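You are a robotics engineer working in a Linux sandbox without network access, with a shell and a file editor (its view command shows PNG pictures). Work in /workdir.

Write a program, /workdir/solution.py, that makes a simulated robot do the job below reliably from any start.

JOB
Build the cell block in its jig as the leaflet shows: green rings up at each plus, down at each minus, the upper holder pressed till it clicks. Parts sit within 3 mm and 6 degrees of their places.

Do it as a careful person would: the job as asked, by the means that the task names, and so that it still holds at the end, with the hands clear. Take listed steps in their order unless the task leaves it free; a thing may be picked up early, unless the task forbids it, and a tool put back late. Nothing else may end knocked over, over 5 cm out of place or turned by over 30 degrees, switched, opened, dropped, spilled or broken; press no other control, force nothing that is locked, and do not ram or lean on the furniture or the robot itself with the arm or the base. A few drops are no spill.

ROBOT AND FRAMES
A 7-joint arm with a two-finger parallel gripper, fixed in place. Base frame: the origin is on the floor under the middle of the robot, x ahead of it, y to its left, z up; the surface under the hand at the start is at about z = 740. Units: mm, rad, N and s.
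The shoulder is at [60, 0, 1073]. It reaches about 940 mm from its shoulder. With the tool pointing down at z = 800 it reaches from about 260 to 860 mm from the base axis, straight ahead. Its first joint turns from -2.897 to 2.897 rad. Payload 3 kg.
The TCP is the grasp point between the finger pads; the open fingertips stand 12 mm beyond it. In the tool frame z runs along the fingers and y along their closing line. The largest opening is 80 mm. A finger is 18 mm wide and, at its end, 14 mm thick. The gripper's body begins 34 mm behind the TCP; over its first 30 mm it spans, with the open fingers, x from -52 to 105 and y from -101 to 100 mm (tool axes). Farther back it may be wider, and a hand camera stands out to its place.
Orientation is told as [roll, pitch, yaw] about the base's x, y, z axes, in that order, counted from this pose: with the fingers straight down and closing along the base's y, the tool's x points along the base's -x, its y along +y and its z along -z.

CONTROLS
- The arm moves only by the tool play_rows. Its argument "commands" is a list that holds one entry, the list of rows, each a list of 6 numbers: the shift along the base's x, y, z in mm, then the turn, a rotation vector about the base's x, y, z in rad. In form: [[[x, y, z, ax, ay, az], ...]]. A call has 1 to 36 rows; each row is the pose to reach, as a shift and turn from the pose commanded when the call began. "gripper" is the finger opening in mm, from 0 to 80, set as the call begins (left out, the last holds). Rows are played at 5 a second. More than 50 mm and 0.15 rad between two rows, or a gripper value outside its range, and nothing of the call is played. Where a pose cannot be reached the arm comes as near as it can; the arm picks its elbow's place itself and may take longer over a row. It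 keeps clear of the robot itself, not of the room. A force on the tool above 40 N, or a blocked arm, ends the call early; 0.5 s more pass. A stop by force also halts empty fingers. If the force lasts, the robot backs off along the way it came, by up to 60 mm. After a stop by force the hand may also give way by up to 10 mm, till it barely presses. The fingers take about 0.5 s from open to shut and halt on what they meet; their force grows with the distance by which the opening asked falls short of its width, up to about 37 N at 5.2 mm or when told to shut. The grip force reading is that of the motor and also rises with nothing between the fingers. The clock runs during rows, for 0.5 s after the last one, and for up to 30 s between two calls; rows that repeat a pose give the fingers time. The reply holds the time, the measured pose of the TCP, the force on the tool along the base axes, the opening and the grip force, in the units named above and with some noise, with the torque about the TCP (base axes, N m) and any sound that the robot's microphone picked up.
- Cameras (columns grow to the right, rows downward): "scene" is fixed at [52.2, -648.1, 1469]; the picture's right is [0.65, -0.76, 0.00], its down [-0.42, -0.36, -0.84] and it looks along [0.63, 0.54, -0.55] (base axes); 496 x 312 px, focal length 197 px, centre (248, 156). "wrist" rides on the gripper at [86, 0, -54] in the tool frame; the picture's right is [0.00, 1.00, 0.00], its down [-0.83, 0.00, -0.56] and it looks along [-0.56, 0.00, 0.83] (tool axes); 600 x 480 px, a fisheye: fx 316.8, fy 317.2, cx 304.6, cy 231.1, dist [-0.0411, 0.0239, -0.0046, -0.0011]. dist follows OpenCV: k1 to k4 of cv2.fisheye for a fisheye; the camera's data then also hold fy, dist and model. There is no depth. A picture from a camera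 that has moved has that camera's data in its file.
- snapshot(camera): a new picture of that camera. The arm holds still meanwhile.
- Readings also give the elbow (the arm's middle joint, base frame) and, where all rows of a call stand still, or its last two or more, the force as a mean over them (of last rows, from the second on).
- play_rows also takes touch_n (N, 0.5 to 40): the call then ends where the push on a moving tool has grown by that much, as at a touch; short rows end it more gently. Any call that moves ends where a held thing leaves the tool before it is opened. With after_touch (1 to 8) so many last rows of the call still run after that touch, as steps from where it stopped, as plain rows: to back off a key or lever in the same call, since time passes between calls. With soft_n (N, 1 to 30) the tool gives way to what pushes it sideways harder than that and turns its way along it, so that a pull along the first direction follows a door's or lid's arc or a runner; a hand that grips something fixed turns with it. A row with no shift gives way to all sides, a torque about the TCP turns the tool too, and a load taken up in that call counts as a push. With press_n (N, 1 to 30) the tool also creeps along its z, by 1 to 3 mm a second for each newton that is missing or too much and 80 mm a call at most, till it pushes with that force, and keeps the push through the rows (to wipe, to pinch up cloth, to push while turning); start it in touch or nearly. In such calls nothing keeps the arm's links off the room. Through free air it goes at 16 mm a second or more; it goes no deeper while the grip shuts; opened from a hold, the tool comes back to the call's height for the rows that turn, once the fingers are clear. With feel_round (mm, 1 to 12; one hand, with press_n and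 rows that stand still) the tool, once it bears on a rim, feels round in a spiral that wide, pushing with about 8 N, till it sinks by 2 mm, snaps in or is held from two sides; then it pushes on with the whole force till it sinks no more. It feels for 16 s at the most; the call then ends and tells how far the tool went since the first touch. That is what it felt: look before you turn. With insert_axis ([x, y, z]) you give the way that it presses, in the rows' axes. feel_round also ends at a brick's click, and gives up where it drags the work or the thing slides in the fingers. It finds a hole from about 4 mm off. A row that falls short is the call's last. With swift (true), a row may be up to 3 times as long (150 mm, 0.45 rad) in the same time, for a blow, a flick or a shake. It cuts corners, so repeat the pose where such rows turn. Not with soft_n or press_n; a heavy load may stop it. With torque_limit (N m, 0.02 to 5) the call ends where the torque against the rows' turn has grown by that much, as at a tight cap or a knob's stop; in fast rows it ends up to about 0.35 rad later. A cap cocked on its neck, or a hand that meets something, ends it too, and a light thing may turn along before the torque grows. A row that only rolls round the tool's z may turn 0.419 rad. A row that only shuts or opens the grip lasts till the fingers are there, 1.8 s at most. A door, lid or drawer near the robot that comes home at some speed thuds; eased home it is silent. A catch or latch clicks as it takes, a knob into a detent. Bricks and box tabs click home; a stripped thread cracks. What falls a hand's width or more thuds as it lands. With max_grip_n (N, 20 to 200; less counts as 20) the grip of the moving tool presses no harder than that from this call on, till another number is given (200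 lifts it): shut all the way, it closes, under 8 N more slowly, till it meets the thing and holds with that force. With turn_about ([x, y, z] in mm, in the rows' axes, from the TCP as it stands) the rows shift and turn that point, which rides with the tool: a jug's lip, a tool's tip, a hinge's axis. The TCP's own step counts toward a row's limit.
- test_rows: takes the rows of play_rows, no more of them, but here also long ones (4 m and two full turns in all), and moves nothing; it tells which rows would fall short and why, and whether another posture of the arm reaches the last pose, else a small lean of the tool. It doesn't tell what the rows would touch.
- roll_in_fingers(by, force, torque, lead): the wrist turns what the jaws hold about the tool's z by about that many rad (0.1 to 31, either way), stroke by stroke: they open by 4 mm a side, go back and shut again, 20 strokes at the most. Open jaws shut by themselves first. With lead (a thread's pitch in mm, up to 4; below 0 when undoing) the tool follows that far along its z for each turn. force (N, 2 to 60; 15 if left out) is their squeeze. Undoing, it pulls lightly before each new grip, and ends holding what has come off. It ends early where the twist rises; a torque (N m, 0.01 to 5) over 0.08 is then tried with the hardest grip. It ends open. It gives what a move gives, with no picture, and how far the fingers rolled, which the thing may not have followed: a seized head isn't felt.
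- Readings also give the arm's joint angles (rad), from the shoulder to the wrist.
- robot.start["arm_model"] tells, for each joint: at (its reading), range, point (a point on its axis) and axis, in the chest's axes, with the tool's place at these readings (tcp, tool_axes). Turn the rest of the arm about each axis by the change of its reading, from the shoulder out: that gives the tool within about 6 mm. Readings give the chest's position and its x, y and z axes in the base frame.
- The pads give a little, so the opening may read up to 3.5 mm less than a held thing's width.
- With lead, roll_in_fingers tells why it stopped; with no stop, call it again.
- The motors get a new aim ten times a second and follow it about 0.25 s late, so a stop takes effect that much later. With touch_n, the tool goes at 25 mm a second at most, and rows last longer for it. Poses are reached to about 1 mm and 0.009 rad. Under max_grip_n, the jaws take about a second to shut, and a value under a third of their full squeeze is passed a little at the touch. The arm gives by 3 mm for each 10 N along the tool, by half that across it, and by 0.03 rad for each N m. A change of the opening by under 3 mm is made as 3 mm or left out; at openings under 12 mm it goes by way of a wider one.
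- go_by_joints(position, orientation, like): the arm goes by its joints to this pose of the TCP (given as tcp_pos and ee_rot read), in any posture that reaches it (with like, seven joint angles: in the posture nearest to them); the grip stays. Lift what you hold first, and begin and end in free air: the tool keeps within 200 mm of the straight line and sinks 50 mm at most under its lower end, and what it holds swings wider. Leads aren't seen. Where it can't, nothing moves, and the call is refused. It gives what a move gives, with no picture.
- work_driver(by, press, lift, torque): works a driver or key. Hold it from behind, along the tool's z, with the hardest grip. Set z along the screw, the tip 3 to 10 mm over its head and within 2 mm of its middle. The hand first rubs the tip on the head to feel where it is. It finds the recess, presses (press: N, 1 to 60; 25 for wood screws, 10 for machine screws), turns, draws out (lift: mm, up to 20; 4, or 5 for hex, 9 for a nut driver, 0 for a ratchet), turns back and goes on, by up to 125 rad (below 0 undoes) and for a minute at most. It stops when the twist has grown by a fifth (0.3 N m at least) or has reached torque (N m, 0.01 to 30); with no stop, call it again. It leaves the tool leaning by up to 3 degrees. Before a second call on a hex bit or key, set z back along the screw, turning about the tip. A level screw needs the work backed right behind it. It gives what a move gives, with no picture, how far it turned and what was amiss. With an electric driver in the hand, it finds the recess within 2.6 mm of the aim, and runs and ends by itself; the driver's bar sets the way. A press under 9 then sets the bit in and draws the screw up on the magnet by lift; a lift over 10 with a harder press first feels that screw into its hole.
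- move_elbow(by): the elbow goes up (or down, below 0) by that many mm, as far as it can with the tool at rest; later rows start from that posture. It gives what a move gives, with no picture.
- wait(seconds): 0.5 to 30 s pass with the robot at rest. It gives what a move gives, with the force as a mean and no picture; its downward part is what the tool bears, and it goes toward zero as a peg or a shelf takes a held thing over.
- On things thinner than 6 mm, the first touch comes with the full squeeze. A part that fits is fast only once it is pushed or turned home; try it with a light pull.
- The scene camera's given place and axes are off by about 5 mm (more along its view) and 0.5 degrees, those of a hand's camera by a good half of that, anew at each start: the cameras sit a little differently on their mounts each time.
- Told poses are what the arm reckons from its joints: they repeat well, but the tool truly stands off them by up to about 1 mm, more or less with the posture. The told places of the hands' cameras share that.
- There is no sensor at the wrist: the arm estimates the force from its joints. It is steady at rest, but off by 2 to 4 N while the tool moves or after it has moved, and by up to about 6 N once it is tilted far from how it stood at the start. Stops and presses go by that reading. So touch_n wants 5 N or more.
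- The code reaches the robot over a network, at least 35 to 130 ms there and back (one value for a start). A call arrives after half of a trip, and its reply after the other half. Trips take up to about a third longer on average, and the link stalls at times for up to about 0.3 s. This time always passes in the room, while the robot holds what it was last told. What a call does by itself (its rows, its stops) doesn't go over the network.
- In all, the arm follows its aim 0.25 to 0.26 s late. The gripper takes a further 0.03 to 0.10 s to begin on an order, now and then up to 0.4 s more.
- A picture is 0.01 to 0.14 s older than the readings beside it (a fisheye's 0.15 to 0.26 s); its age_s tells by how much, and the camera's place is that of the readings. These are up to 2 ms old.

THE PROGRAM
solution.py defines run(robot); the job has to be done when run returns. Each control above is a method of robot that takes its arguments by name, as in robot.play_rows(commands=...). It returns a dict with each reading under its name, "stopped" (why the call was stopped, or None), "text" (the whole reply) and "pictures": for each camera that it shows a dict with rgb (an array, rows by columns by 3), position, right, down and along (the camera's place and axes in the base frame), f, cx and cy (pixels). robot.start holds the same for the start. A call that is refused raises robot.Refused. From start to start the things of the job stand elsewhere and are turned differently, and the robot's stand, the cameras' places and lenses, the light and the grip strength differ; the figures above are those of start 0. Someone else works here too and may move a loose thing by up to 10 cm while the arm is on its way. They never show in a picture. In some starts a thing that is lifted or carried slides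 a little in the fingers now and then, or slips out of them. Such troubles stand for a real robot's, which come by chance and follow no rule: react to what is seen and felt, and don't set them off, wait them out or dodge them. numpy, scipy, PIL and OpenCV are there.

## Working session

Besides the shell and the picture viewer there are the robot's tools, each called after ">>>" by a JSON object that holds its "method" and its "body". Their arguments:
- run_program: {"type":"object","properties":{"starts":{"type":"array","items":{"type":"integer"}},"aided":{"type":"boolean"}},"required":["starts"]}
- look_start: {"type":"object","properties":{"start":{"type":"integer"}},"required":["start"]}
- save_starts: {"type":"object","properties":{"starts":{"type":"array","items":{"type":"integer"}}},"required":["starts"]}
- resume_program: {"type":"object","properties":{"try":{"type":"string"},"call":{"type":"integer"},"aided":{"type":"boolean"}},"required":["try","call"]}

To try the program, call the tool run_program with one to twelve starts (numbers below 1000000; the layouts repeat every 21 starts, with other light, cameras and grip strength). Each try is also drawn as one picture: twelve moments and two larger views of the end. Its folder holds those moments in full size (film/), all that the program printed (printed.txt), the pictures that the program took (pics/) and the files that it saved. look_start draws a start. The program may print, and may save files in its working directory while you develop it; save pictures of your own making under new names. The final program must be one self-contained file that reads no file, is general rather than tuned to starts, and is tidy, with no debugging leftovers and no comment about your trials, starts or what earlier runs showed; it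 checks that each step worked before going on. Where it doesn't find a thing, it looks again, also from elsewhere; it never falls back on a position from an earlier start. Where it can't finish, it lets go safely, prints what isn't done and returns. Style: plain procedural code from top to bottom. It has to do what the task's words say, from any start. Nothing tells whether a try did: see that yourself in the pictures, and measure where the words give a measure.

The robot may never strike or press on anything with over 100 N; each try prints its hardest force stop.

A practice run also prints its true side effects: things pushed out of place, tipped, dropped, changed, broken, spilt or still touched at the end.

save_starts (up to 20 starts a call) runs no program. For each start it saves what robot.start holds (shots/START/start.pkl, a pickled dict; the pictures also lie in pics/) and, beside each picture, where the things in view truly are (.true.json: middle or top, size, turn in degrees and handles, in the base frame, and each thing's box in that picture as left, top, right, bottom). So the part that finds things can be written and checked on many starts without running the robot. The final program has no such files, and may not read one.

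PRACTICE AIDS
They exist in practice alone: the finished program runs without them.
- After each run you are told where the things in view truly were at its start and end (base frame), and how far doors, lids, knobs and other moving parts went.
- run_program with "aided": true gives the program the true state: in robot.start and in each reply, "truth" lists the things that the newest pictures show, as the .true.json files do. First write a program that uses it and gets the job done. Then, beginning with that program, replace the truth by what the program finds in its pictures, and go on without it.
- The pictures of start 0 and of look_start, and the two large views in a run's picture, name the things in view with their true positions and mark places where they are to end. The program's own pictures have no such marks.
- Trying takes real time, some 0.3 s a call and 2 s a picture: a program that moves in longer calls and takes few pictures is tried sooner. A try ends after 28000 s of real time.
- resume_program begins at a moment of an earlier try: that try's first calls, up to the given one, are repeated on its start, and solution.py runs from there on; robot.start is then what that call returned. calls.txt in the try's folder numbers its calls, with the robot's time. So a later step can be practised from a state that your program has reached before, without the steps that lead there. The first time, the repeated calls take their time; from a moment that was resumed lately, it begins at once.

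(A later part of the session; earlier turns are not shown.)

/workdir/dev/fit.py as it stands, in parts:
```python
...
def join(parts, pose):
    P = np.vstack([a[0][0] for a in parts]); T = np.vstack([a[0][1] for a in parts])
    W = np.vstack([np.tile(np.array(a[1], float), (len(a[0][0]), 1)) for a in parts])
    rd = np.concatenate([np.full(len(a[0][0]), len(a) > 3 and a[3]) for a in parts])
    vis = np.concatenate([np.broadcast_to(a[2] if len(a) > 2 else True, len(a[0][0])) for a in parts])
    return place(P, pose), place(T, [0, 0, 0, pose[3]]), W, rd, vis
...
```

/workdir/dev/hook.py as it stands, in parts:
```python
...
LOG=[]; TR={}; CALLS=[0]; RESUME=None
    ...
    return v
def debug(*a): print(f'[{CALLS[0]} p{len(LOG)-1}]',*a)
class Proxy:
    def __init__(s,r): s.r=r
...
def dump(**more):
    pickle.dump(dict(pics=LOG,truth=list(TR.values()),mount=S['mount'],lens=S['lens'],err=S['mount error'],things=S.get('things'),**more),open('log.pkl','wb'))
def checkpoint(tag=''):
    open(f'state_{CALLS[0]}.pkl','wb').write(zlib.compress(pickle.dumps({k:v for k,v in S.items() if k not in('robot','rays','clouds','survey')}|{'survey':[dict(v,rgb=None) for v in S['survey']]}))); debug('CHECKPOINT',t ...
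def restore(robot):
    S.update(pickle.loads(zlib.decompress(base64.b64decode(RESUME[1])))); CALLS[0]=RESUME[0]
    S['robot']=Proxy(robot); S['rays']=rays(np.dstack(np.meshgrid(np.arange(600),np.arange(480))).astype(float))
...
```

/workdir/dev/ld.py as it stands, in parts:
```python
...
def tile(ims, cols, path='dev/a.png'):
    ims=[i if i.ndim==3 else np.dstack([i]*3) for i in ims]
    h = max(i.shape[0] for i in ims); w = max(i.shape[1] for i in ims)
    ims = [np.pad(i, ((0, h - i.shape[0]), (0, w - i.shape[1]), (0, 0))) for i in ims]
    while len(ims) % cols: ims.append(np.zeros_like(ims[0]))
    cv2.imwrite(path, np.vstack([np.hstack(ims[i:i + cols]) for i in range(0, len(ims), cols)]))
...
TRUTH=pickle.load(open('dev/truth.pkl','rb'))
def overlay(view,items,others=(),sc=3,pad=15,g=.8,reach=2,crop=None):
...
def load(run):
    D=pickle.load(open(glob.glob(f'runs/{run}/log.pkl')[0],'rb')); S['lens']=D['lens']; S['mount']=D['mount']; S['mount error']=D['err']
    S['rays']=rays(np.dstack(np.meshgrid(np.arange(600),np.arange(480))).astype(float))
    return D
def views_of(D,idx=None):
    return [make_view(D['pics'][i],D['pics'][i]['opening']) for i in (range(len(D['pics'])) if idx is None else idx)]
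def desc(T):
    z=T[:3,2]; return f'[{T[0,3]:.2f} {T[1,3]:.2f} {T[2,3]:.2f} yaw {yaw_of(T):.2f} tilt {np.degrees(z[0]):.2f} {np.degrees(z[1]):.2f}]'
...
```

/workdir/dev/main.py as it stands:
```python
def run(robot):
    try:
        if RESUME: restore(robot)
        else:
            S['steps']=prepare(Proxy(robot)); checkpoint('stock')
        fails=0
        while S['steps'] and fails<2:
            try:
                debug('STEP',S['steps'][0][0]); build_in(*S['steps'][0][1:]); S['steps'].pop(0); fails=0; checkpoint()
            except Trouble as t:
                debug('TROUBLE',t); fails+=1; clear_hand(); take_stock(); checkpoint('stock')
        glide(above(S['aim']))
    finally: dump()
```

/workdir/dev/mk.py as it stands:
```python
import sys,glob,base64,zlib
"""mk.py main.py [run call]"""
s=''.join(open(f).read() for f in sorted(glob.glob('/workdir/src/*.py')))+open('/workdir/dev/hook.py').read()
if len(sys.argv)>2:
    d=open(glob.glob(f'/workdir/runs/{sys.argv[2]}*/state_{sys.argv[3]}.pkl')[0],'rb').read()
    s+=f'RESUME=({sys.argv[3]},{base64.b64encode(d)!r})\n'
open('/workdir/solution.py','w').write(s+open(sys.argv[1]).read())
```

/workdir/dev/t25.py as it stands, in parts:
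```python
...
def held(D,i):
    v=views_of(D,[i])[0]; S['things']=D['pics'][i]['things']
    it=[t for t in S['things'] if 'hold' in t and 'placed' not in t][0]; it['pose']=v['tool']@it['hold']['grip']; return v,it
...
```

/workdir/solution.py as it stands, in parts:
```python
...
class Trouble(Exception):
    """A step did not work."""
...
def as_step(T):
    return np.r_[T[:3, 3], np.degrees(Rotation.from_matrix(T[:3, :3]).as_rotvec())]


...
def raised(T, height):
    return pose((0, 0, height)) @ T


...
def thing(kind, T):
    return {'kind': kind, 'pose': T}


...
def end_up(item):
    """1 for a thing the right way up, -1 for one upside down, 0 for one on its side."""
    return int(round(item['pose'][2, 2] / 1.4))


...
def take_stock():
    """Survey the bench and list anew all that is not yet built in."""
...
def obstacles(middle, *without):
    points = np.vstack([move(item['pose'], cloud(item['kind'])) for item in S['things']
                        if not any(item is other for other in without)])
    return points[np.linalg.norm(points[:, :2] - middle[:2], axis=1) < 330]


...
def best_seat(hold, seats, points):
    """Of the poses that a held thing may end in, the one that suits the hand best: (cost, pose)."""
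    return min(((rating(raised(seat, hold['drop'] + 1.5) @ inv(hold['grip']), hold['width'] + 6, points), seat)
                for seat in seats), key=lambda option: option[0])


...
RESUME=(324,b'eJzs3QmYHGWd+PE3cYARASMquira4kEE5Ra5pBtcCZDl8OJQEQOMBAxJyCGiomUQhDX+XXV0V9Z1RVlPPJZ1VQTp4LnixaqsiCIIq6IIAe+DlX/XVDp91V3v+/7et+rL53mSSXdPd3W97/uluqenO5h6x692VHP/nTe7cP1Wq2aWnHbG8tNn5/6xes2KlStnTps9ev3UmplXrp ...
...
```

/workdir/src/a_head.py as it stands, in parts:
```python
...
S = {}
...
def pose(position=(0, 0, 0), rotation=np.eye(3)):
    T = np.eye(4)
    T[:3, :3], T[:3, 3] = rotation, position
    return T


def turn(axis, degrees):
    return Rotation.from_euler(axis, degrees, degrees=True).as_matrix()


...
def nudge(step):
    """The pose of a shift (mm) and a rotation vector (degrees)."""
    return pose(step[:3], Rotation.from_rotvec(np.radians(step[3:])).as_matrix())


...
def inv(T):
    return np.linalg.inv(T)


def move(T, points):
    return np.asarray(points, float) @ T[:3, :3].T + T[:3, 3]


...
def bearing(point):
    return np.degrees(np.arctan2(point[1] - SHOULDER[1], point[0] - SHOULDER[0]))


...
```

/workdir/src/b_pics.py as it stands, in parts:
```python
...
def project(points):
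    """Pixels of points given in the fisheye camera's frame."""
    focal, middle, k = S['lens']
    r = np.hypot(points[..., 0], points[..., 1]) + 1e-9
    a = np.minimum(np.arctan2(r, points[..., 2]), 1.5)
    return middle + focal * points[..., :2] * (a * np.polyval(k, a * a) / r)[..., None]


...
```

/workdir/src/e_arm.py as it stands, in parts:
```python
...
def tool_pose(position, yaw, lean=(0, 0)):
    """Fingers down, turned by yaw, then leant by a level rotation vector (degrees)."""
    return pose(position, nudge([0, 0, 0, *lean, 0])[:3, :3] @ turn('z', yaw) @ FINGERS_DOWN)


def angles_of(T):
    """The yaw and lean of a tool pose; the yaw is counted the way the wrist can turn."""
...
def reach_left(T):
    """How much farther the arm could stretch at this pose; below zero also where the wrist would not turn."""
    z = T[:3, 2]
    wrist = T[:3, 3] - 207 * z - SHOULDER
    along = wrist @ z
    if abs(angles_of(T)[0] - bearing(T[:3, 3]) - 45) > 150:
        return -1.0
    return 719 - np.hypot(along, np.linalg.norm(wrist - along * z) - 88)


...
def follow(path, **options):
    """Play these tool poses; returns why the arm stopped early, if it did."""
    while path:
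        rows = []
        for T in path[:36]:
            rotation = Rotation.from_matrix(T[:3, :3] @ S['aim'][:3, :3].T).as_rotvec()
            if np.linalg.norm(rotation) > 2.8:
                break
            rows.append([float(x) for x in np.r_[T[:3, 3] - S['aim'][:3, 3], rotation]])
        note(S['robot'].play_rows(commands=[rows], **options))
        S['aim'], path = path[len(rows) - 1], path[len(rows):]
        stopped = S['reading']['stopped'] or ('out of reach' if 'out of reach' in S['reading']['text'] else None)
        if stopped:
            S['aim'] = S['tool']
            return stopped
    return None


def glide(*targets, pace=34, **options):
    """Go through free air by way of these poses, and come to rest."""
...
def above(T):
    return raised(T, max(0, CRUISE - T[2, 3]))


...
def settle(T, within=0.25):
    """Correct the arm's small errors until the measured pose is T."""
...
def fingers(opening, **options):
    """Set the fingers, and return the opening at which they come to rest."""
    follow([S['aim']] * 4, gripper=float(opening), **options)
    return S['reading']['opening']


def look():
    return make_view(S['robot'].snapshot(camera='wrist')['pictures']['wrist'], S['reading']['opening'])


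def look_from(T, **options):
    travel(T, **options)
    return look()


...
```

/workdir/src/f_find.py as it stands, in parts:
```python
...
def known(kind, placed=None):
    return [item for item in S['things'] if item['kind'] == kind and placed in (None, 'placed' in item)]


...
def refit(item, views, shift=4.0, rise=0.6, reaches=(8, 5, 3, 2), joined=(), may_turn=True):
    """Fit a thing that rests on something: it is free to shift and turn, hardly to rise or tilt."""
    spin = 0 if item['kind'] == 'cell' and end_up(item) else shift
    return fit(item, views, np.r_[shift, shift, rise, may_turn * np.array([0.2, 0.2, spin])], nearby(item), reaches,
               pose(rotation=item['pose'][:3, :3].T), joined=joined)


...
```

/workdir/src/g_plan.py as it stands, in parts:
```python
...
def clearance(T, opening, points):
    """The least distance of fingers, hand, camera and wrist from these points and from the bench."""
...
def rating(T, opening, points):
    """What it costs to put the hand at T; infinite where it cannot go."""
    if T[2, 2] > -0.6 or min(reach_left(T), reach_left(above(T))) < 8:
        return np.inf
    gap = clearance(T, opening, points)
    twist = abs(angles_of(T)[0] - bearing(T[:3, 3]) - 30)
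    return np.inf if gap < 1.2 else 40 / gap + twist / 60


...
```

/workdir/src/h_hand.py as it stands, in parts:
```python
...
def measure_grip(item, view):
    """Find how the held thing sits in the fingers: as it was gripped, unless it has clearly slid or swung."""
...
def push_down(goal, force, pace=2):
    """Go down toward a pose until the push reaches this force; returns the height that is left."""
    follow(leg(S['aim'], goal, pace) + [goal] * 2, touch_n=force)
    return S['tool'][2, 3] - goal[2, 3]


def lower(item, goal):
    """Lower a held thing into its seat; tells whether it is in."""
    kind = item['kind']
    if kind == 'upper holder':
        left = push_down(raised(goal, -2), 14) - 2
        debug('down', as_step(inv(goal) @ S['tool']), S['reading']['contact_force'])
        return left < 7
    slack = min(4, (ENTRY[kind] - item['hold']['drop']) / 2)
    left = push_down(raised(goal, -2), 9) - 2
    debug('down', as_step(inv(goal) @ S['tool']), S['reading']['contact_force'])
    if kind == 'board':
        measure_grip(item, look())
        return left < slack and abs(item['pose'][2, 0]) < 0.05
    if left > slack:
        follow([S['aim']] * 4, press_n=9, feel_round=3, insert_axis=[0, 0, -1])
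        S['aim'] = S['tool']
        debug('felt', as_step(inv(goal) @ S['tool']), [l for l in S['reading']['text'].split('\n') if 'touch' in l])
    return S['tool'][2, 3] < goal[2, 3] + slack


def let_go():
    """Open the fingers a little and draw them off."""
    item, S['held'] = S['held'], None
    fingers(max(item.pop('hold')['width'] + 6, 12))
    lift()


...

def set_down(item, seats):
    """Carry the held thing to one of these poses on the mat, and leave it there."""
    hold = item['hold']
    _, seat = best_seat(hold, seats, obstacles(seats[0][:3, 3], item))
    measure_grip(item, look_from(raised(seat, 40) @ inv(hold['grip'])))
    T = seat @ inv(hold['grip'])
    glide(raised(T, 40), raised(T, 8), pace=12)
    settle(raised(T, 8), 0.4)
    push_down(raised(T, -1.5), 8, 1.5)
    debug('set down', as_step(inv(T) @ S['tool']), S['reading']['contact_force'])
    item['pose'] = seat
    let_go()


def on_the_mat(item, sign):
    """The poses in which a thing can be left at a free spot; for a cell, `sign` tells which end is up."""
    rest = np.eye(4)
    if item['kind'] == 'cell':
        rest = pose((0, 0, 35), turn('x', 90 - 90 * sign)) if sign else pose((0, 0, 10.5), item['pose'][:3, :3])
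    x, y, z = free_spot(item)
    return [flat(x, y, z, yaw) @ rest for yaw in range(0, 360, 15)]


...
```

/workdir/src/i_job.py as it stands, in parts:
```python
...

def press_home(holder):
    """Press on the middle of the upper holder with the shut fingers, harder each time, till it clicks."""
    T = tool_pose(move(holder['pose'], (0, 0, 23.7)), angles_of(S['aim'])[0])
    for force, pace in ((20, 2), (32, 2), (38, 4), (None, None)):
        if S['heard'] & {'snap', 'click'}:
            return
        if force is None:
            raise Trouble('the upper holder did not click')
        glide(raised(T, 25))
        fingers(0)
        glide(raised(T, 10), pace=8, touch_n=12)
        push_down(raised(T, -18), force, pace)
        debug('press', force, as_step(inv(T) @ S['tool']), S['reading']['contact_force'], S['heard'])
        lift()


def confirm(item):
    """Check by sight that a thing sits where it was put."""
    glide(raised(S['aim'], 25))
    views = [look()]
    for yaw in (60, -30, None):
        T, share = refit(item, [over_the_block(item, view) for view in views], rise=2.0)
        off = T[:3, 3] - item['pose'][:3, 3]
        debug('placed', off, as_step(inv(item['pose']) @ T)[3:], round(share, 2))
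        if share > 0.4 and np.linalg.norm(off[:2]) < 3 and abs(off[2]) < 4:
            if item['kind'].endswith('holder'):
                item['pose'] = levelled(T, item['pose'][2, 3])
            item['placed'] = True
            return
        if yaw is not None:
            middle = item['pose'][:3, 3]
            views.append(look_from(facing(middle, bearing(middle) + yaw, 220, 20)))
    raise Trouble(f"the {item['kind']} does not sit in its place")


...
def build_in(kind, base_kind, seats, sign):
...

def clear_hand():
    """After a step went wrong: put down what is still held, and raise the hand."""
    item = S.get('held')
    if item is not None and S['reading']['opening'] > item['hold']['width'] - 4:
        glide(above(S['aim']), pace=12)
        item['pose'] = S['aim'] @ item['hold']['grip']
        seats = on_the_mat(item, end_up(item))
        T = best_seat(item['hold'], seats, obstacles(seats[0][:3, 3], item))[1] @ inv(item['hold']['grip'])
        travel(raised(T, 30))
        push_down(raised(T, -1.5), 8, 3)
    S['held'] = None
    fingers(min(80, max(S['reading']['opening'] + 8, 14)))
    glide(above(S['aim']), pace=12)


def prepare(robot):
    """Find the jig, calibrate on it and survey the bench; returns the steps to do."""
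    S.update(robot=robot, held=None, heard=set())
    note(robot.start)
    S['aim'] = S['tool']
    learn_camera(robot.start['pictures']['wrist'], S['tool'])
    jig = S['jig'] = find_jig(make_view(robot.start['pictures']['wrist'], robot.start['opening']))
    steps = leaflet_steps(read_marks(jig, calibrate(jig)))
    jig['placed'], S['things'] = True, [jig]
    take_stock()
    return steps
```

>>> {"method": "resume_program", "body": {"try": "013_start16", "call": 324}}

```text
start 16: the program ran to its end; ended at 807 s after 89 calls; force stops 0; side effects: none; picture: runs/017_start16/film.png
truly, at the start (base frame, mm): black lower holder middle [729.0, 205.0, 776.0], turned 70.0 degrees; green sensing board middle [719.0, 525.0, 781.0], turned 3.0 degrees; banded cell middle [846.0, -150.0, 775.0], turned -70.0 degrees; banded cell middle [540.0, -213.0, 775.0], turned 101.0 degrees; banded cell middle [711.0, -264.0, 781.0], turned 116.0 degrees; banded cell middle [665.0, -266.0, 781.0], turned 69.0 degrees; banded cell middle [779.0, -136.0, 775.0], turned 82.0 degrees; banded cell middle [623.0, 267.0, 775.0], turned 136.0 degrees; banded cell middle [662.0, -174.0, 781.0], turned -119.0 degrees; banded cell middle [739.0, 339.0, 781.0], turned -160.0 degrees; banded cell middle [807.0, 439.0, 775.0], turned 57.0 degrees; banded cell middle [553.0, 378.0, 775.0], turned -70.0 degrees; banded cell middle [688.0, 379.0, 781.0], turned 59.0 degrees; banded cell middle [727.0, 430.0, 781.0], turned 12.0 degrees; tabbed nickel plate middle [651.0, -400.0, 750.0], turned -165.0 degrees; tabbed nickel plate middle [912.0, -197.0, 750.0], turned 85.0 degrees
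truly, at the end (base frame, mm): black lower holder middle [595.0, 101.0, 786.0], turned 90.0 degrees; green sensing board middle [595.0, 101.0, 785.0], turned -90.0 degrees; banded cell middle [578.0, 64.0, 788.0], turned 131.0 degrees; banded cell middle [579.0, 138.0, 788.0], turned -146.0 degrees; banded cell middle [578.0, 88.0, 788.0], turned 55.0 degrees; banded cell middle [614.0, 63.0, 788.0], turned 112.0 degrees; banded cell middle [579.0, 162.0, 788.0], turned 108.0 degrees; banded cell middle [578.0, 39.0, 788.0], turned 169.0 degrees; banded cell middle [578.0, 113.0, 788.0], turned -117.0 degrees; banded cell middle [613.0, 39.0, 788.0], turned 87.0 degrees; tabbed nickel plate middle [598.0, 150.0, 835.0], turned -90.0 degrees; tabbed nickel plate middle [597.0, 101.0, 835.0], turned -90.0 degrees; tabbed nickel plate middle [888.0, -294.0, 750.0], turned 84.0 degrees; blue upper holder middle [597.0, 101.0, 821.0], turned 90.0 degrees; yellow cell caddy middle [686.0, -219.0, 752.0], turned -88.0 degrees
 -0.04  0.22] [-0.3, -0.2, 1.3]
[343 p3] down [ 0.   -0.64 -3.61 -0.08 -0.15  0.22] [-1.5, -2.0, 2.1]
[349 p3] >> stopped in row 10: the force on the tool changed by as much as was asked; the commanded pose now lies on the row's line, as far along as the tool got {'heard': 'snap'} 
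[349 p3] press 20 [ 0.14 -0.59 -0.49  0.23  0.11 -0.  ] [-2.0, -1.5, 3.7] {'snap', 'None'}
[352 p4] placed [ 1.44  0.21 -0.47] [-0.02  0.21 -0.05] 0.96
[352 p4] CHECKPOINT 
[352 p4] STEP nickel plate 1
[352 p4] PART plate [ 650.49 -399.15  739.62] [15.53 -0.    0.  ] [ 0.  0. 15.]
[354 p5] locate plate [ 0.27 -0.07  0.63] 0.96
[356 p6] locate plate [-0.    0.09  0.08] 0.94
[360 p6] pick plate [-0.37 -0.15 -0.77 -0.21  0.   -0.1 ] width 0.9 40.1
[363 p7] grip [ 0.04  1.04  0.19  0.02 -0.04 -0.09] [0.89, 0.83, 0.77, 0.77, -0.12, -0.12, -0.12, 0.77, 0.77, 0.77, 0.77]
[363 p7] base [ 0.    0.24 -0.09 -0.   -0.03 -0.13] 0.9
[369 p7] settled [-0.39  0.41  0.04 -0.32  0.27  0.01] [-0.4, -1.3, 1.2]
[370 p7] down [-0.38  0.51 -0.16 -0.32  0.27  0.01] [-1.8, -1.5, 1.6]
[374 p8] placed [0.82 0.58 0.62] [ 0.07 -0.15  0.03] 0.92
[374 p8] CHECKPOINT 
[374 p8] STEP nickel plate 2
[374 p8] nearer plate [ 911.48 -196.27  740.49] [174.78  -3.37 -36.85] [0. 0. 0.] [444.65 407.   740.  ]
[376 p9] locate plate [ 0.72 -0.09 -0.08] 0.94
[378 p10] locate plate [ 0.09 -0.05 -0.12] 0.9
[381 p10] pick plate [ 0.34 -0.14 -0.15  0.35 -0.22 -0.15] width 13.3 40.4
[385 p11] grip [ 0.18  0.89  0.51  0.26  0.13 -0.39] [0.79, 0.73, 0.67, 0.67, 0.67, 0.67, 0.67, -0.12, 0.67, 0.67, 0.67]
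[387 p11] set down [ 0.17  0.35  0.26 -0.   -0.09 -0.31] [-2.5, 0.2, 0.8]
[389 p11] PART plate [444.65 407.   740.  ] [165.   0.   0.] [-0.  0. 15.]
[391 p12] locate plate [1.33 0.5  0.5 ] 0.96
[393 p13] locate plate [ 0.01  0.03 -0.33] 0.95
[399 p13] pick plate [ 0.2   0.25 -0.33 -0.03 -0.21 -0.04] width 0.9 39.6
[402 p14] grip [-0.2   1.21  0.13  0.06 -0.07 -0.15] [0.89, 0.83, 0.77, 0.77, -0.12, -0.12, -0.12, 0.77, 0.77, 0.77, 0.72]
[402 p14] base [ 0.09 -0.25 -0.11 -0.   -0.19 -0.  ] 0.96
[404 p14] settled [ 0.07 -0.01  0.05 -0.13  0.22 -0.01] [-0.8, -1.0, 0.9]
[405 p14] down [-0.23  0.4  -0.25 -0.13  0.17 -0.01] [-3.1, 0.1, 2.9]
[409 p15] placed [0.93 0.42 0.91] [-0.04  0.15 -0.01] 0.92
[409 p15] CHECKPOINT 
[409 p15] STEP nickel plate 3
[409 p15] nearer plate [ 887.66 -293.04  740.6 ] [173.8   -4.65 -42.75] [0. 0. 0.] [444.65 407.   740.  ]
[411 p16] locate plate [0. 0. 0.] 0.0
[411 p16] TROUBLE the plate is not where it was
```

```bash
cd /workdir && head -14 runs/017_start16/printed.txt; cat > dev/t28.py <<'E'
exec(open('/workdir/dev/ld.py').read())
D=load('017_start16')
ims=[]
for i in (16,15,14,11):
    v=views_of(D,[i])[0]; S['things']=D['pics'][i]['things']
    print(desc(v['tool']))
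    ims.append(overlay(v,known('plate'),S['things'],sc=1.5,crop=(0,0,600,480)))
tile(ims,2)
E
python dev/t28.py
```

```text
[324 p-1] STEP upper holder
[326 p0] base [ 0.72  0.09  0.4  -0.02  0.01  0.24] 0.74
[326 p0] PART upper holder [746.97 -43.33 739.15] [19.48 -0.    0.  ] [-0.  -0.  14.5]
[328 p1] locate upper holder [-0.59 -0.33  1.36] 0.96
[330 p2] locate upper holder [ 0.97  0.59 -0.63] 0.88
[337 p2] pick upper holder [ 0.25 -0.55 -0.22  0.03  0.12 -0.1 ] width 59.7 39.6
[340 p3] grip [ 0.39  1.2   0.26 -0.03  0.25 -0.04] [0.96, 0.88, 0.82, 0.82, 0.82, 0.82, 0.03, 0.82, 0.82, 0.82, -0.12]
[340 p3] base [ 0.14 -0.13  0.39  0.    0.   -0.  ] 0.81
[342 p3] settled [ 0.11  0.17 -0.42 -0.08 -0.04  0.22] [-0.3, -0.2, 1.3]
[343 p3] down [ 0.   -0.64 -3.61 -0.08 -0.15  0.22] [-1.5, -2.0, 2.1]
[349 p3] >> stopped in row 10: the force on the tool changed by as much as was asked; the commanded pose now lies on the row's line, as far along as the tool got {'heard': 'snap'} 
[349 p3] press 20 [ 0.14 -0.59 -0.49  0.23  0.11 -0.  ] [-2.0, -1.5, 3.7] {'snap', 'None'}
[352 p4] placed [ 1.44  0.21 -0.47] [-0.02  0.21 -0.05] 0.96
[352 p4] CHECKPOINT 
[402.32 -133.10 799.41 yaw -6.19 tilt 38.82 -4.20]
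[598.85 100.88 890.55 yaw -90.45 tilt -0.24 -0.23]
[598.03 101.66 870.47 yaw -90.45 tilt -0.04 0.18]
[445.79 407.97 798.46 yaw -104.31 tilt -8.56 -32.83]
```

View /workdir/dev/a.png

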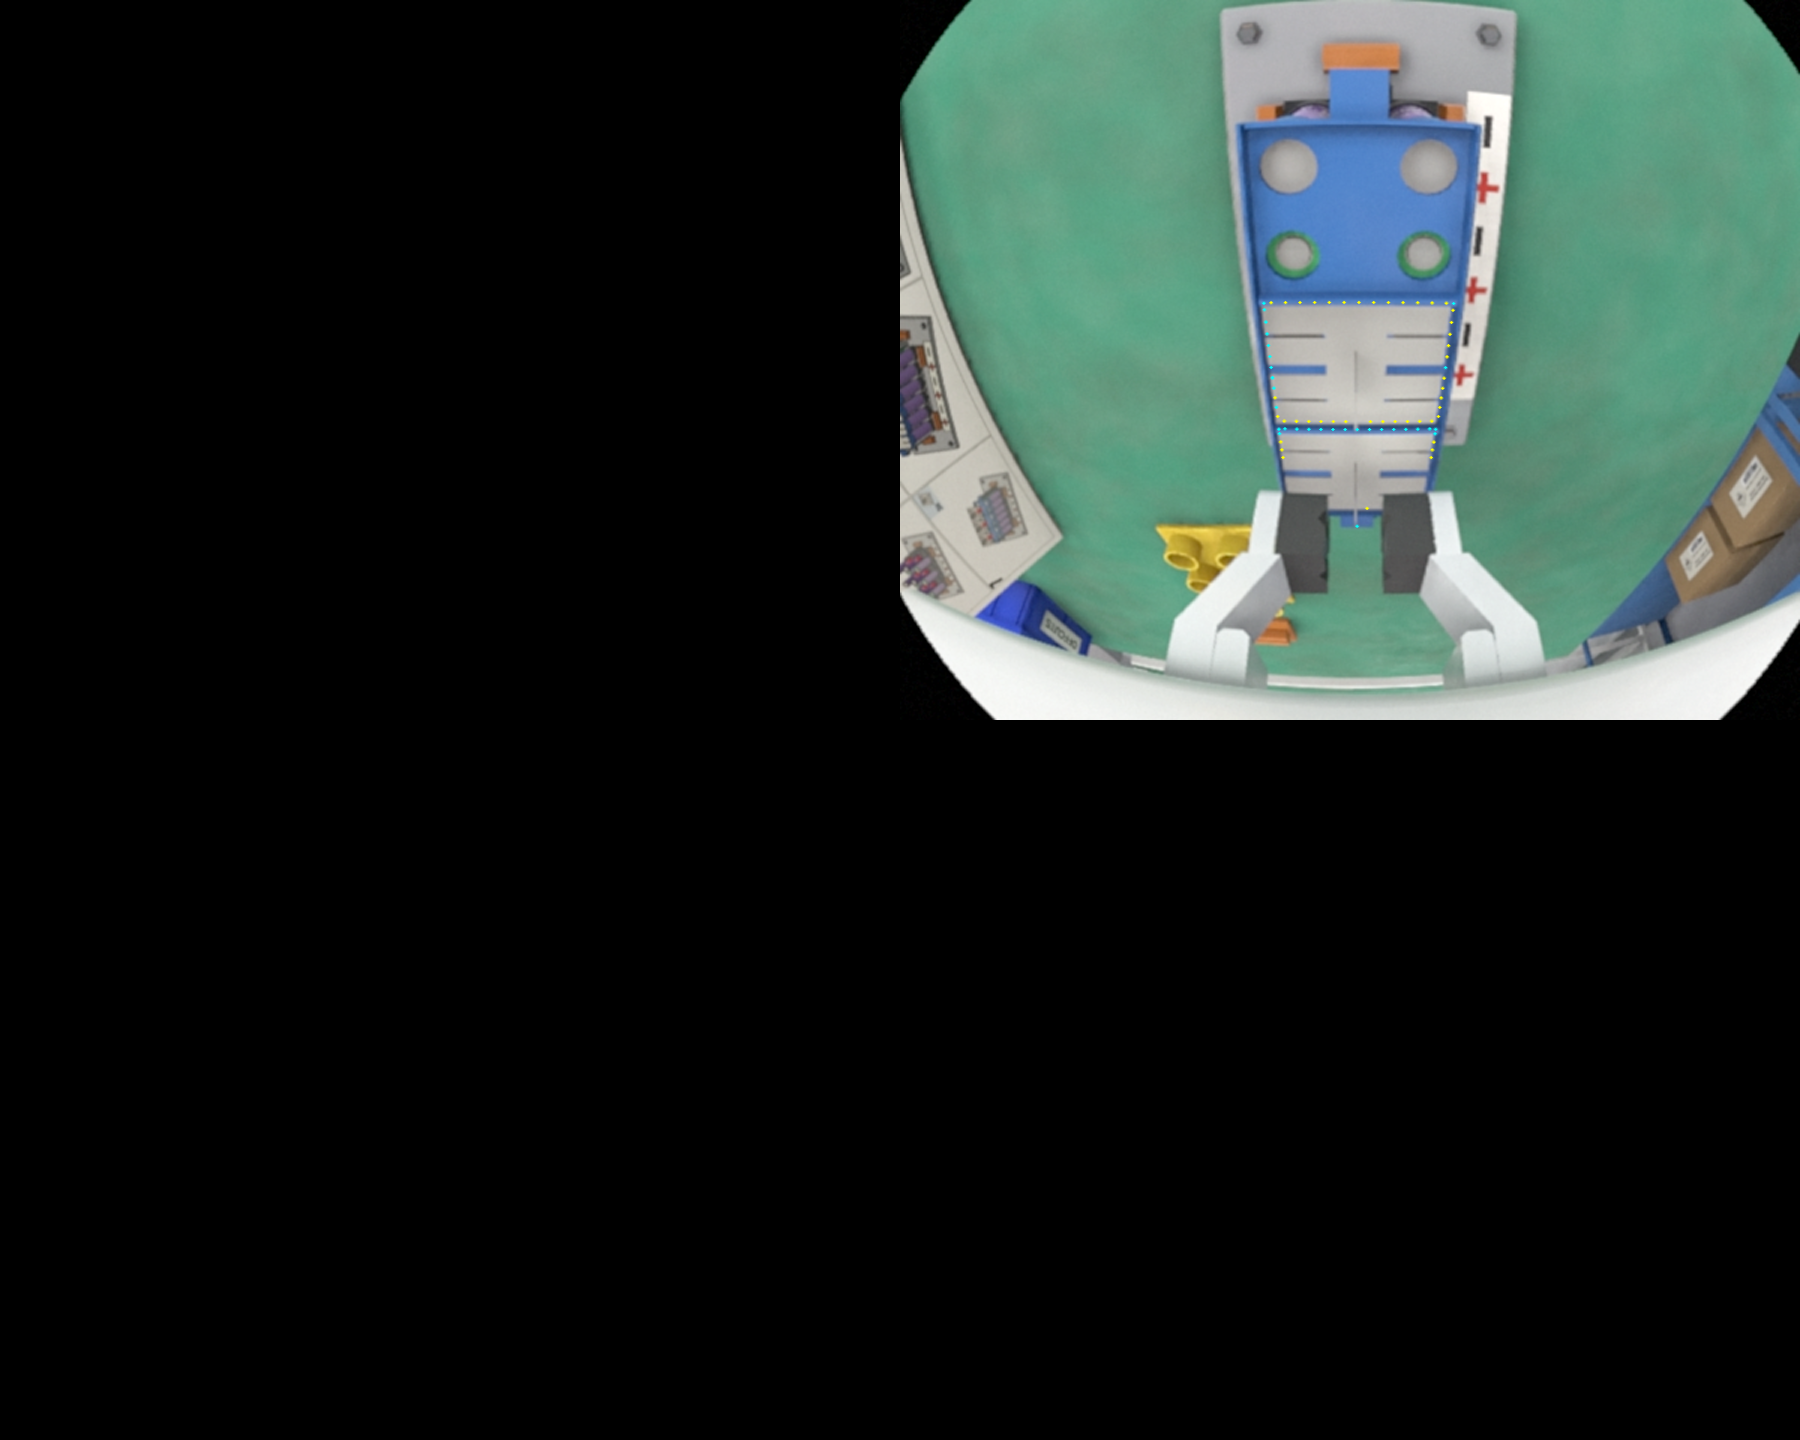

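```bash
cd /workdir && python - <<'E'
p='src/e_arm.py'; s=open(p).read()
s=s.replace('''    """How much farther the arm could stretch at this pose; below zero also where the wrist would not turn."""''','''    """How much farther the arm could stretch at this pose."""''')
s=s.replace('''    if abs(angles_of(T)[0] - bearing(T[:3, 3]) - 45) > 150:
        return -1.0
''','')
open(p,'w').write(s)
p='src/g_plan.py'; s=open(p).read()
s=s.replace('''    if T[2, 2] > -0.6 or min(reach_left(T), reach_left(above(T))) < 8:
        return np.inf
    gap = clearance(T, opening, points)
    twist = abs(angles_of(T)[0] - bearing(T[:3, 3]) - 30)
    return np.inf if gap < 1.2 else 40 / gap + twist / 60''','''    wrist = angles_of(T)[0] - bearing(T[:3, 3])
    if T[2, 2] > -0.6 or abs(wrist - 45) > 150 or min(reach_left(T), reach_left(above(T))) < 8:
        return np.inf
    gap = clearance(T, opening, points)
    return np.inf if gap < 1.2 else 40 / gap + abs(wrist - 30) / 60''')
open(p,'w').write(s)
E
cat > dev/t28.py <<'E'
exec(open('/workdir/dev/ld.py').read())
exec(open('dev/t25.py').read().split("if __name__")[0])
print([t for t in TRUTH[16] if 'jig' in t['name']])
D=load('017_start16')
ims=[]
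for i in (0,3,4,7,8,14,15):
    v=views_of(D,[i])[0]; S['things']=D['pics'][i]['things']
    if i in (3,7,14): v,it=held(D,i); measure_grip(it,v)
    print(i,desc(v['tool']))
    for k in ('jig','lower holder','upper holder'):
        it=known(k)[0]
        if k=='upper holder' and i==0: continue
        T,sh=refit(it,[v],2.0,0.5,(8,5,3,2)); print('    ',k,desc(T),round(sh,2))
    if i in (4,0): ims.append(overlay(v,known('jig')+known('lower holder')+known('upper holder')[:i],S['things'],sc=2.4,crop=(130,0,480,480)))
tile(ims,2)
E
python dev/t28.py
```

```text
[]
0 [597.17 116.06 924.24 yaw -90.93 tilt 0.19 -0.44]
     jig [595.06 100.33 748.45 yaw -89.94 tilt -0.06 0.14] 0.92
     lower holder [595.12 100.78 749.78 yaw -90.14 tilt 0.09 -0.09] 0.71
grip [ 0.39  1.2   0.26 -0.03  0.25 -0.04] [0.96, 0.88, 0.82, 0.82, 0.82, 0.82, 0.03, 0.82, 0.82, 0.82, -0.12]
3 [595.68 100.89 862.67 yaw -90.39 tilt -0.11 -0.22]
     jig [595.28 99.90 748.45 yaw -90.07 tilt -0.05 0.15] 0.85
     lower holder [595.44 100.93 751.01 yaw -90.10 tilt -0.00 0.14] 0.9
     upper holder [594.57 100.39 847.35 yaw 89.56 tilt 0.42 0.38] 0.94
4 [596.16 100.92 886.68 yaw -90.34 tilt 0.16 -0.08]
     jig [595.21 100.15 748.57 yaw -89.94 tilt -0.03 0.07] 0.61
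     lower holder [595.07 100.99 750.41 yaw -90.04 tilt 0.00 0.02] 0.79
     upper holder [596.85 100.86 812.49 yaw 89.72 tilt -0.02 0.17] 0.96
grip [ 0.04  1.04  0.19  0.02 -0.04 -0.09] [0.89, 0.83, 0.77, 0.77, -0.12, -0.12, -0.12, 0.77, 0.77, 0.77, 0.77]
7 [597.80 150.94 870.67 yaw -90.48 tilt -0.35 0.05]
     jig [595.24 99.96 748.38 yaw -89.82 tilt -0.02 0.06] 1.0
     lower holder [595.41 100.64 750.31 yaw -90.23 tilt 0.00 0.00] 0.0
     upper holder [597.09 100.85 812.82 yaw -90.40 tilt 0.00 0.03] 0.9
8 [598.97 151.15 890.64 yaw -90.48 tilt -0.59 -0.37]
     jig [595.34 100.14 748.24 yaw -89.87 tilt -0.02 0.04] 0.98
     lower holder [595.41 100.64 750.31 yaw -90.23 tilt 0.00 0.00] 0.0
     upper holder [597.19 100.91 812.77 yaw -90.36 tilt 0.05 -0.02] 0.97
grip [-0.2   1.21  0.13  0.06 -0.07 -0.15] [0.89, 0.83, 0.77, 0.77, -0.12, -0.12, -0.12, 0.77, 0.77, 0.77, 0.72]
14 [598.03 101.66 870.47 yaw -90.45 tilt -0.04 0.18]
     jig [595.06 100.08 748.64 yaw -89.99 tilt -0.07 0.08] 0.92
     lower holder [594.92 100.87 750.40 yaw -89.96 tilt 0.00 0.02] 0.63
     upper holder [596.83 100.76 812.79 yaw -90.40 tilt 0.01 0.20] 0.96
15 [598.85 100.88 890.55 yaw -90.45 tilt -0.24 -0.23]
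     jig [595.20 100.18 748.53 yaw -89.94 tilt -0.02 0.04] 0.88
     lower holder [595.37 100.87 750.09 yaw -90.16 tilt -0.00 -0.04] 0.76
     upper holder [597.08 100.75 812.88 yaw -90.38 tilt -0.03 0.02] 0.97
```

View /workdir/dev/a.png

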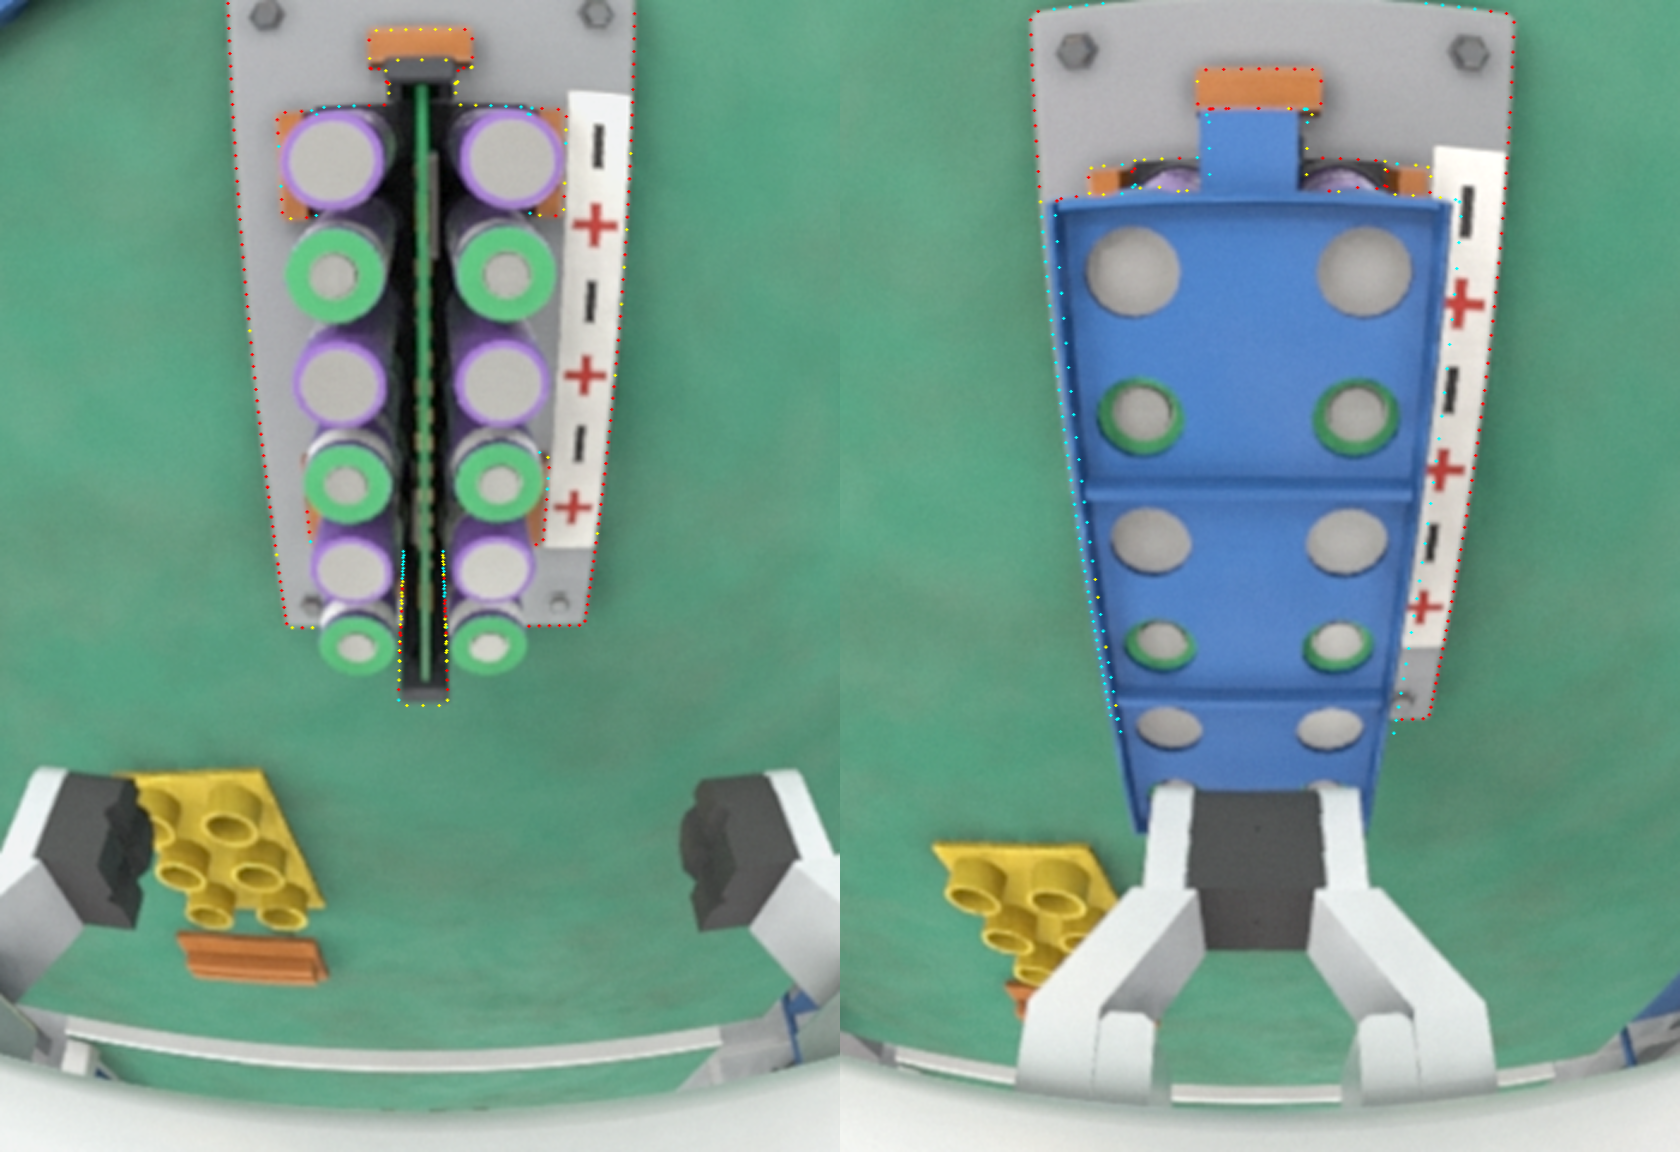

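```bash
cd /workdir && cat > dev/t29.py <<'E'
exec(open('/workdir/dev/ld.py').read())
for run,idx in (('017_start16',range(16)),('011_start1',range(14,26)),('011_start2',range(14,26)),('011_start13',range(14,24))):
  D=load(run)
  cam=S['mount']@nudge(S['mount error'])
  for i in idx:
    p=D['pics'][i]; rgb=p['rgb'].astype(np.float32).min(2)
    res=[]
    for z in (4,-2):
        ys=np.arange(-60,60,0.05); P=np.c_[np.full_like(ys,9),ys,np.full_like(ys,z)]
        px=project(move(inv(cam),P)).astype(np.float32)
        g=cv2.remap(rgb,px[None],None,cv2.INTER_LINEAR)[0]; d=gaussian_filter1d(g,4,order=1)
        o=p['opening']/2
        e=[]
        for s in (-1,1):
            m=(s*ys>o+6)&(s*ys<o+13); e.append(ys[m][np.argmax(s*d[m])])
        res+=[np.mean(e),e[1]-e[0]-2*o]
    held=[t['kind'] for t in p['things'] if 'hold' in t]
    print(run,i,p['opening'],np.array(res),held)
E
python dev/t29.py
```

```text
017_start16 0 79.7 [ 1.15 18.3   1.1  18.3 ] []
017_start16 1 71.7 [ 1.12 18.35  1.05 18.6 ] []
017_start16 2 71.7 [ 1.15 18.3   1.07 18.55] []
017_start16 3 59.7 [ 1.07 18.35  1.05 18.4 ] ['upper holder']
017_start16 4 0.0 [ 0.95 16.4   0.92 16.45] []
017_start16 5 17.0 [ 1.05 18.4   1.   18.7 ] []
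017_start16 6 17.0 [ 1.02 18.45  1.   18.7 ] []
017_start16 7 0.9 [ 0.97 18.35  1.   18.6 ] ['plate']
017_start16 8 11.7 [ 1.02 18.75  0.97 18.75] []
017_start16 9 29.8 [ 1.1  18.4   1.07 18.55] []
017_start16 10 29.8 [ 1.1 18.4  1.1 18.5] []
017_start16 11 13.3 [ 1.   18.5   1.02 18.55] ['plate']
017_start16 12 16.2 [ 1.   18.6   1.12 18.55] []
017_start16 13 16.2 [ 1.05 18.5   1.1  18.6 ] []
017_start16 14 0.9 [ 0.97 18.35  1.   18.6 ] ['plate']
017_start16 15 11.7 [ 1.05 18.8   0.95 18.7 ] []
011_start1 14 22.2 [-0.53 18.75 -0.63 18.85] []
011_start1 15 22.2 [-0.48 18.65 -0.63 18.95] []
011_start1 16 4.6 [-0.65 18.8  -0.65 18.9 ] ['lower holder']
011_start1 17 11.6 [-0.65 18.9  -0.6  19.  ] []
011_start1 18 32.7 [-0.58 18.85 -0.65 19.  ] []
011_start1 19 32.7 [-0.6  18.9  -0.65 19.  ] []
011_start1 20 20.7 [-0.53 18.95 -0.53 18.95] ['cell']
011_start1 21 26.8 [-0.53 18.65 -0.48 18.65] []
011_start1 22 32.7 [-0.55 18.9  -0.63 19.05] []
011_start1 23 32.7 [-0.58 18.85 -0.63 19.05] []
011_start1 24 21.1 [-0.58 18.65 -0.65 18.8 ] ['cell']
011_start1 25 27.0 [-0.63 18.85 -0.63 18.95] []
011_start2 14 22.3 [ 0.07 18.55  0.2  18.5 ] []
011_start2 15 22.3 [ 0.12 18.45  0.22 18.35] []
011_start2 16 4.7 [ 0.22 18.55  0.05 18.5 ] ['lower holder']
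011_start2 17 11.5 [ 0.1  18.7  -0.03 18.55] []
011_start2 18 32.8 [ 0.2 18.4  0.2 18.4] []
011_start2 19 32.8 [ 0.22 18.45  0.17 18.45] []
011_start2 20 20.5 [ 0.12 18.65  0.2  18.6 ] ['cell']
011_start2 21 26.6 [ 0.07 18.55  0.15 18.4 ] []
011_start2 22 32.8 [ 0.22 18.45  0.07 18.35] []
011_start2 23 32.8 [ 0.17 18.45  0.05 18.4 ] []
011_start2 24 20.9 [ 0.12 18.55  0.05 18.7 ] ['cell']
011_start2 25 27.0 [ 0.15 18.7   0.1  18.8 ] []
011_start13 14 22.2 [ 0.05 18.7  -0.03 18.95] []
011_start13 15 22.2 [ 0.05 18.7  -0.03 18.95] []
011_start13 16 4.5 [-0.   18.8  -0.05 18.9 ] ['lower holder']
011_start13 17 12.5 [ 0.05 18.8   0.07 18.75] []
011_start13 18 32.5 [ 0.05 18.7   0.05 18.5 ] []
011_start13 19 32.5 [ 0.05 18.7   0.05 18.5 ] []
011_start13 20 19.9 [ 0.02 18.65  0.07 18.75] ['cell']
011_start13 21 26.9 [ 0.07 18.75  0.02 18.75] []
011_start13 22 32.9 [-0.  18.9 -0.  18.7] []
011_start13 23 32.9 [-0.   18.9   0.05 18.7 ] []
```

```bash
cd /workdir && python - <<'E'
p='src/h_hand.py'; s=open(p).read()
s=s.replace("left = push_down(raised(goal, -2), 9) - 2","left = push_down(raised(goal, -1), 9) - 1")
a=s.index('def set_down'); b=s.index('def on_the_mat')
s=s[:a]+'''def set_down(item, seats):
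    """Carry the held thing to one of these poses on the mat, and leave it there."""
    hold = item['hold']
    _, seat = best_seat(hold, seats, obstacles(seats[0][:3, 3], item))
    view = look_from(raised(seat, 40) @ inv(hold['grip']))
    measure_grip(item, view)
    T = seat @ inv(hold['grip'])
    glide(raised(T, 40), raised(T, 15), pace=12, touch_n=12)
    settle(raised(T, 15), 0.4)
    push_down(raised(T, -1), 8, 1.5)
    debug('set down', as_step(inv(T) @ S['tool']), S['reading']['contact_force'])
    item['pose'] = seat
    let_go()


'''+s[b:]
s=s.replace("    view = look_from(raised(seat, 40) @ inv(hold['grip']))\n    measure_grip(item, view)\n","    measure_grip(item, look_from(raised(seat, 40) @ inv(hold['grip'])))\n")
open(p,'w').write(s)

p='src/e_arm.py'; s=open(p).read()
s=s.replace('''        if stopped:
            S['aim'] = S['tool']
            return stopped
''','''        if stopped:
            S['aim'] = S['tool']
            if 'left the tool' in stopped and S['held'] is not None:
                item, S['held'] = S['held'], None
                raise Trouble(f"the {item['kind']} slipped out of the fingers")
            return stopped
''')
open(p,'w').write(s)

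p='src/i_job.py'; s=open(p).read()
a=s.index('def press_home'); b=s.index('def confirm')
s=s[:a]+'''def clicked():
    return bool(S['heard'] & {'snap', 'click'})


def press_home(holder):
    """Press on the upper holder with the shut fingers till it clicks, keeping it in the middle of the block."""
    glide(raised(S['aim'], 25))
    seen, share = refit(thing(holder['kind'], raised(holder['pose'], 3)), [look()], 2.0, 3.0)
    debug('resting', seen[:3, 3] - holder['pose'][:3, 3], round(share, 2))
    if share < 0.4 or seen[2, 3] > holder['pose'][2, 3] + 7:
        raise Trouble('the upper holder does not sit on the cells')
    middle = tool_pose(move(holder['pose'], (0, 0, 23.7)), angles_of(S['aim'])[0])
    T = pose((seen - holder['pose'])[:3, 3] * (1, 1, 0)) @ middle
    fingers(0)
    glide(raised(T, 10), pace=8, touch_n=12)
    settle(raised(T, 10), 0.4)
    rest = S['reading']['contact_force'][2]
    for height in range(3, -14, -2):
        stopped = follow([raised(T, height)] * 3)
        push = S['reading']['contact_force'][2] - rest
        debug('press', height, (S['tool'] - middle)[:3, 3], S['reading']['contact_force'])
        if stopped or clicked() or push > 30:
            break
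        if push > 3:
            T = pose((middle - S['tool'])[:3, 3] * (0.7, 0.7, 0)) @ T
    for pace in (2, 5):
        if not clicked():
            glide(raised(T, 10))
            push_down(raised(T, -20), 38, pace)
            debug('hard press', (S['tool'] - middle)[:3, 3], S['reading']['contact_force'])
    glide(raised(middle, 15), pace=8)
    if not clicked():
        raise Trouble('the upper holder did not click')


'''+s[b:]
s=s.replace("    if kind == 'upper holder':\n        press_home(item)","    if kind == 'upper holder' and not clicked():\n        press_home(item)")
a=s.index('def clear_hand'); b=s.index('def prepare')
s=s[:a]+'''def clear_hand():
    """After a step went wrong: put down what is still held, and raise the hand."""
    item = S['held']
    if item is not None and S['reading']['opening'] > item['hold']['width'] - 4:
        glide(above(S['aim']), pace=12)
        item['pose'] = S['aim'] @ item['hold']['grip']
        seats = [raised(S['stand']['pose'], 7.5)] if item['kind'] == 'board' else on_the_mat(item, end_up(item))
        try:
            set_down(item, seats)
        except Trouble:
            push_down(raised(S['aim'], -40), 8)
    S['held'] = None
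    fingers(min(80, max(S['reading']['opening'] + 8, 14)))
    glide(above(S['aim']), pace=12)


'''+s[b:]
s+='''

def do_step(name, *step):
    """Do one step; after a mishap, take stock anew and try again."""
    for _ in range(5):
        try:
            debug('STEP', name)
            build_in(*step)
            return
        except Trouble as trouble:
            print(f'{name}: {trouble}')
            clear_hand()
            take_stock()
            debug(checkpoint('stock'))
    raise Trouble(f'gave up on the {name}')


def run(robot):
    steps = [('whole block',)]
    try:
        steps = prepare(robot)
        while steps:
            debug(checkpoint(steps=steps))
            do_step(*steps[0])
            steps.pop(0)
        print('The cell block is built.')
    except (Trouble, robot.Refused) as trouble:
        print(f'Stopped: {trouble}. Not done:', '; '.join(step[0] for step in steps))
    try:
        clear_hand()
    except (Trouble, robot.Refused) as trouble:
        print(f'The hand could not be cleared: {trouble}')
'''
open(p,'w').write(s)

p='dev/hook.py'; s=open(p).read()
s=s.replace("def debug(*a): print(f'[{CALLS[0]} p{len(LOG)-1}]',*a)","def debug(*a):\n    if a[0] is not None: print(f'[{CALLS[0]} p{len(LOG)-1}]',*a)")
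s=s.replace("def checkpoint(tag=''):\n","def checkpoint(tag='',steps=None):\n    if steps is not None: S['steps']=steps\n")
open(p,'w').write(s)
open('dev/main.py','w').write('''_run, _prepare = run, prepare
def prepare(robot):
    if RESUME:
        restore(robot); S.setdefault('heard',set()); return S['steps']
    return _prepare(Proxy(robot))
def run(robot):
    import sys, io
    out=sys.stdout; log=open('full.txt','w')
    class Tee:
        def write(s,t):
            log.write(t); log.flush()
        def flush(s): pass
    sys.stdout=Tee()
    try: _run(robot); debug('END', S['reading']['t'])
    finally:
        sys.stdout=out; dump()
        lines=open('full.txt').read().split('\\n')
        print('\\n'.join(l[:150] for l in lines if l and (not l.startswith('[') or '>>' in l and 'snap' not in l or 'END' in l))[-1100:])
''')
E
cat > dev/m_fix.py <<'E'
exec(open('/dev/null').read()) if 0 else None
E
rm dev/m_fix.py
python dev/mk.py dev/main.py && python -c "import ast;ast.parse(open('/workdir/solution.py').read())"
```

```text
(no output)
```

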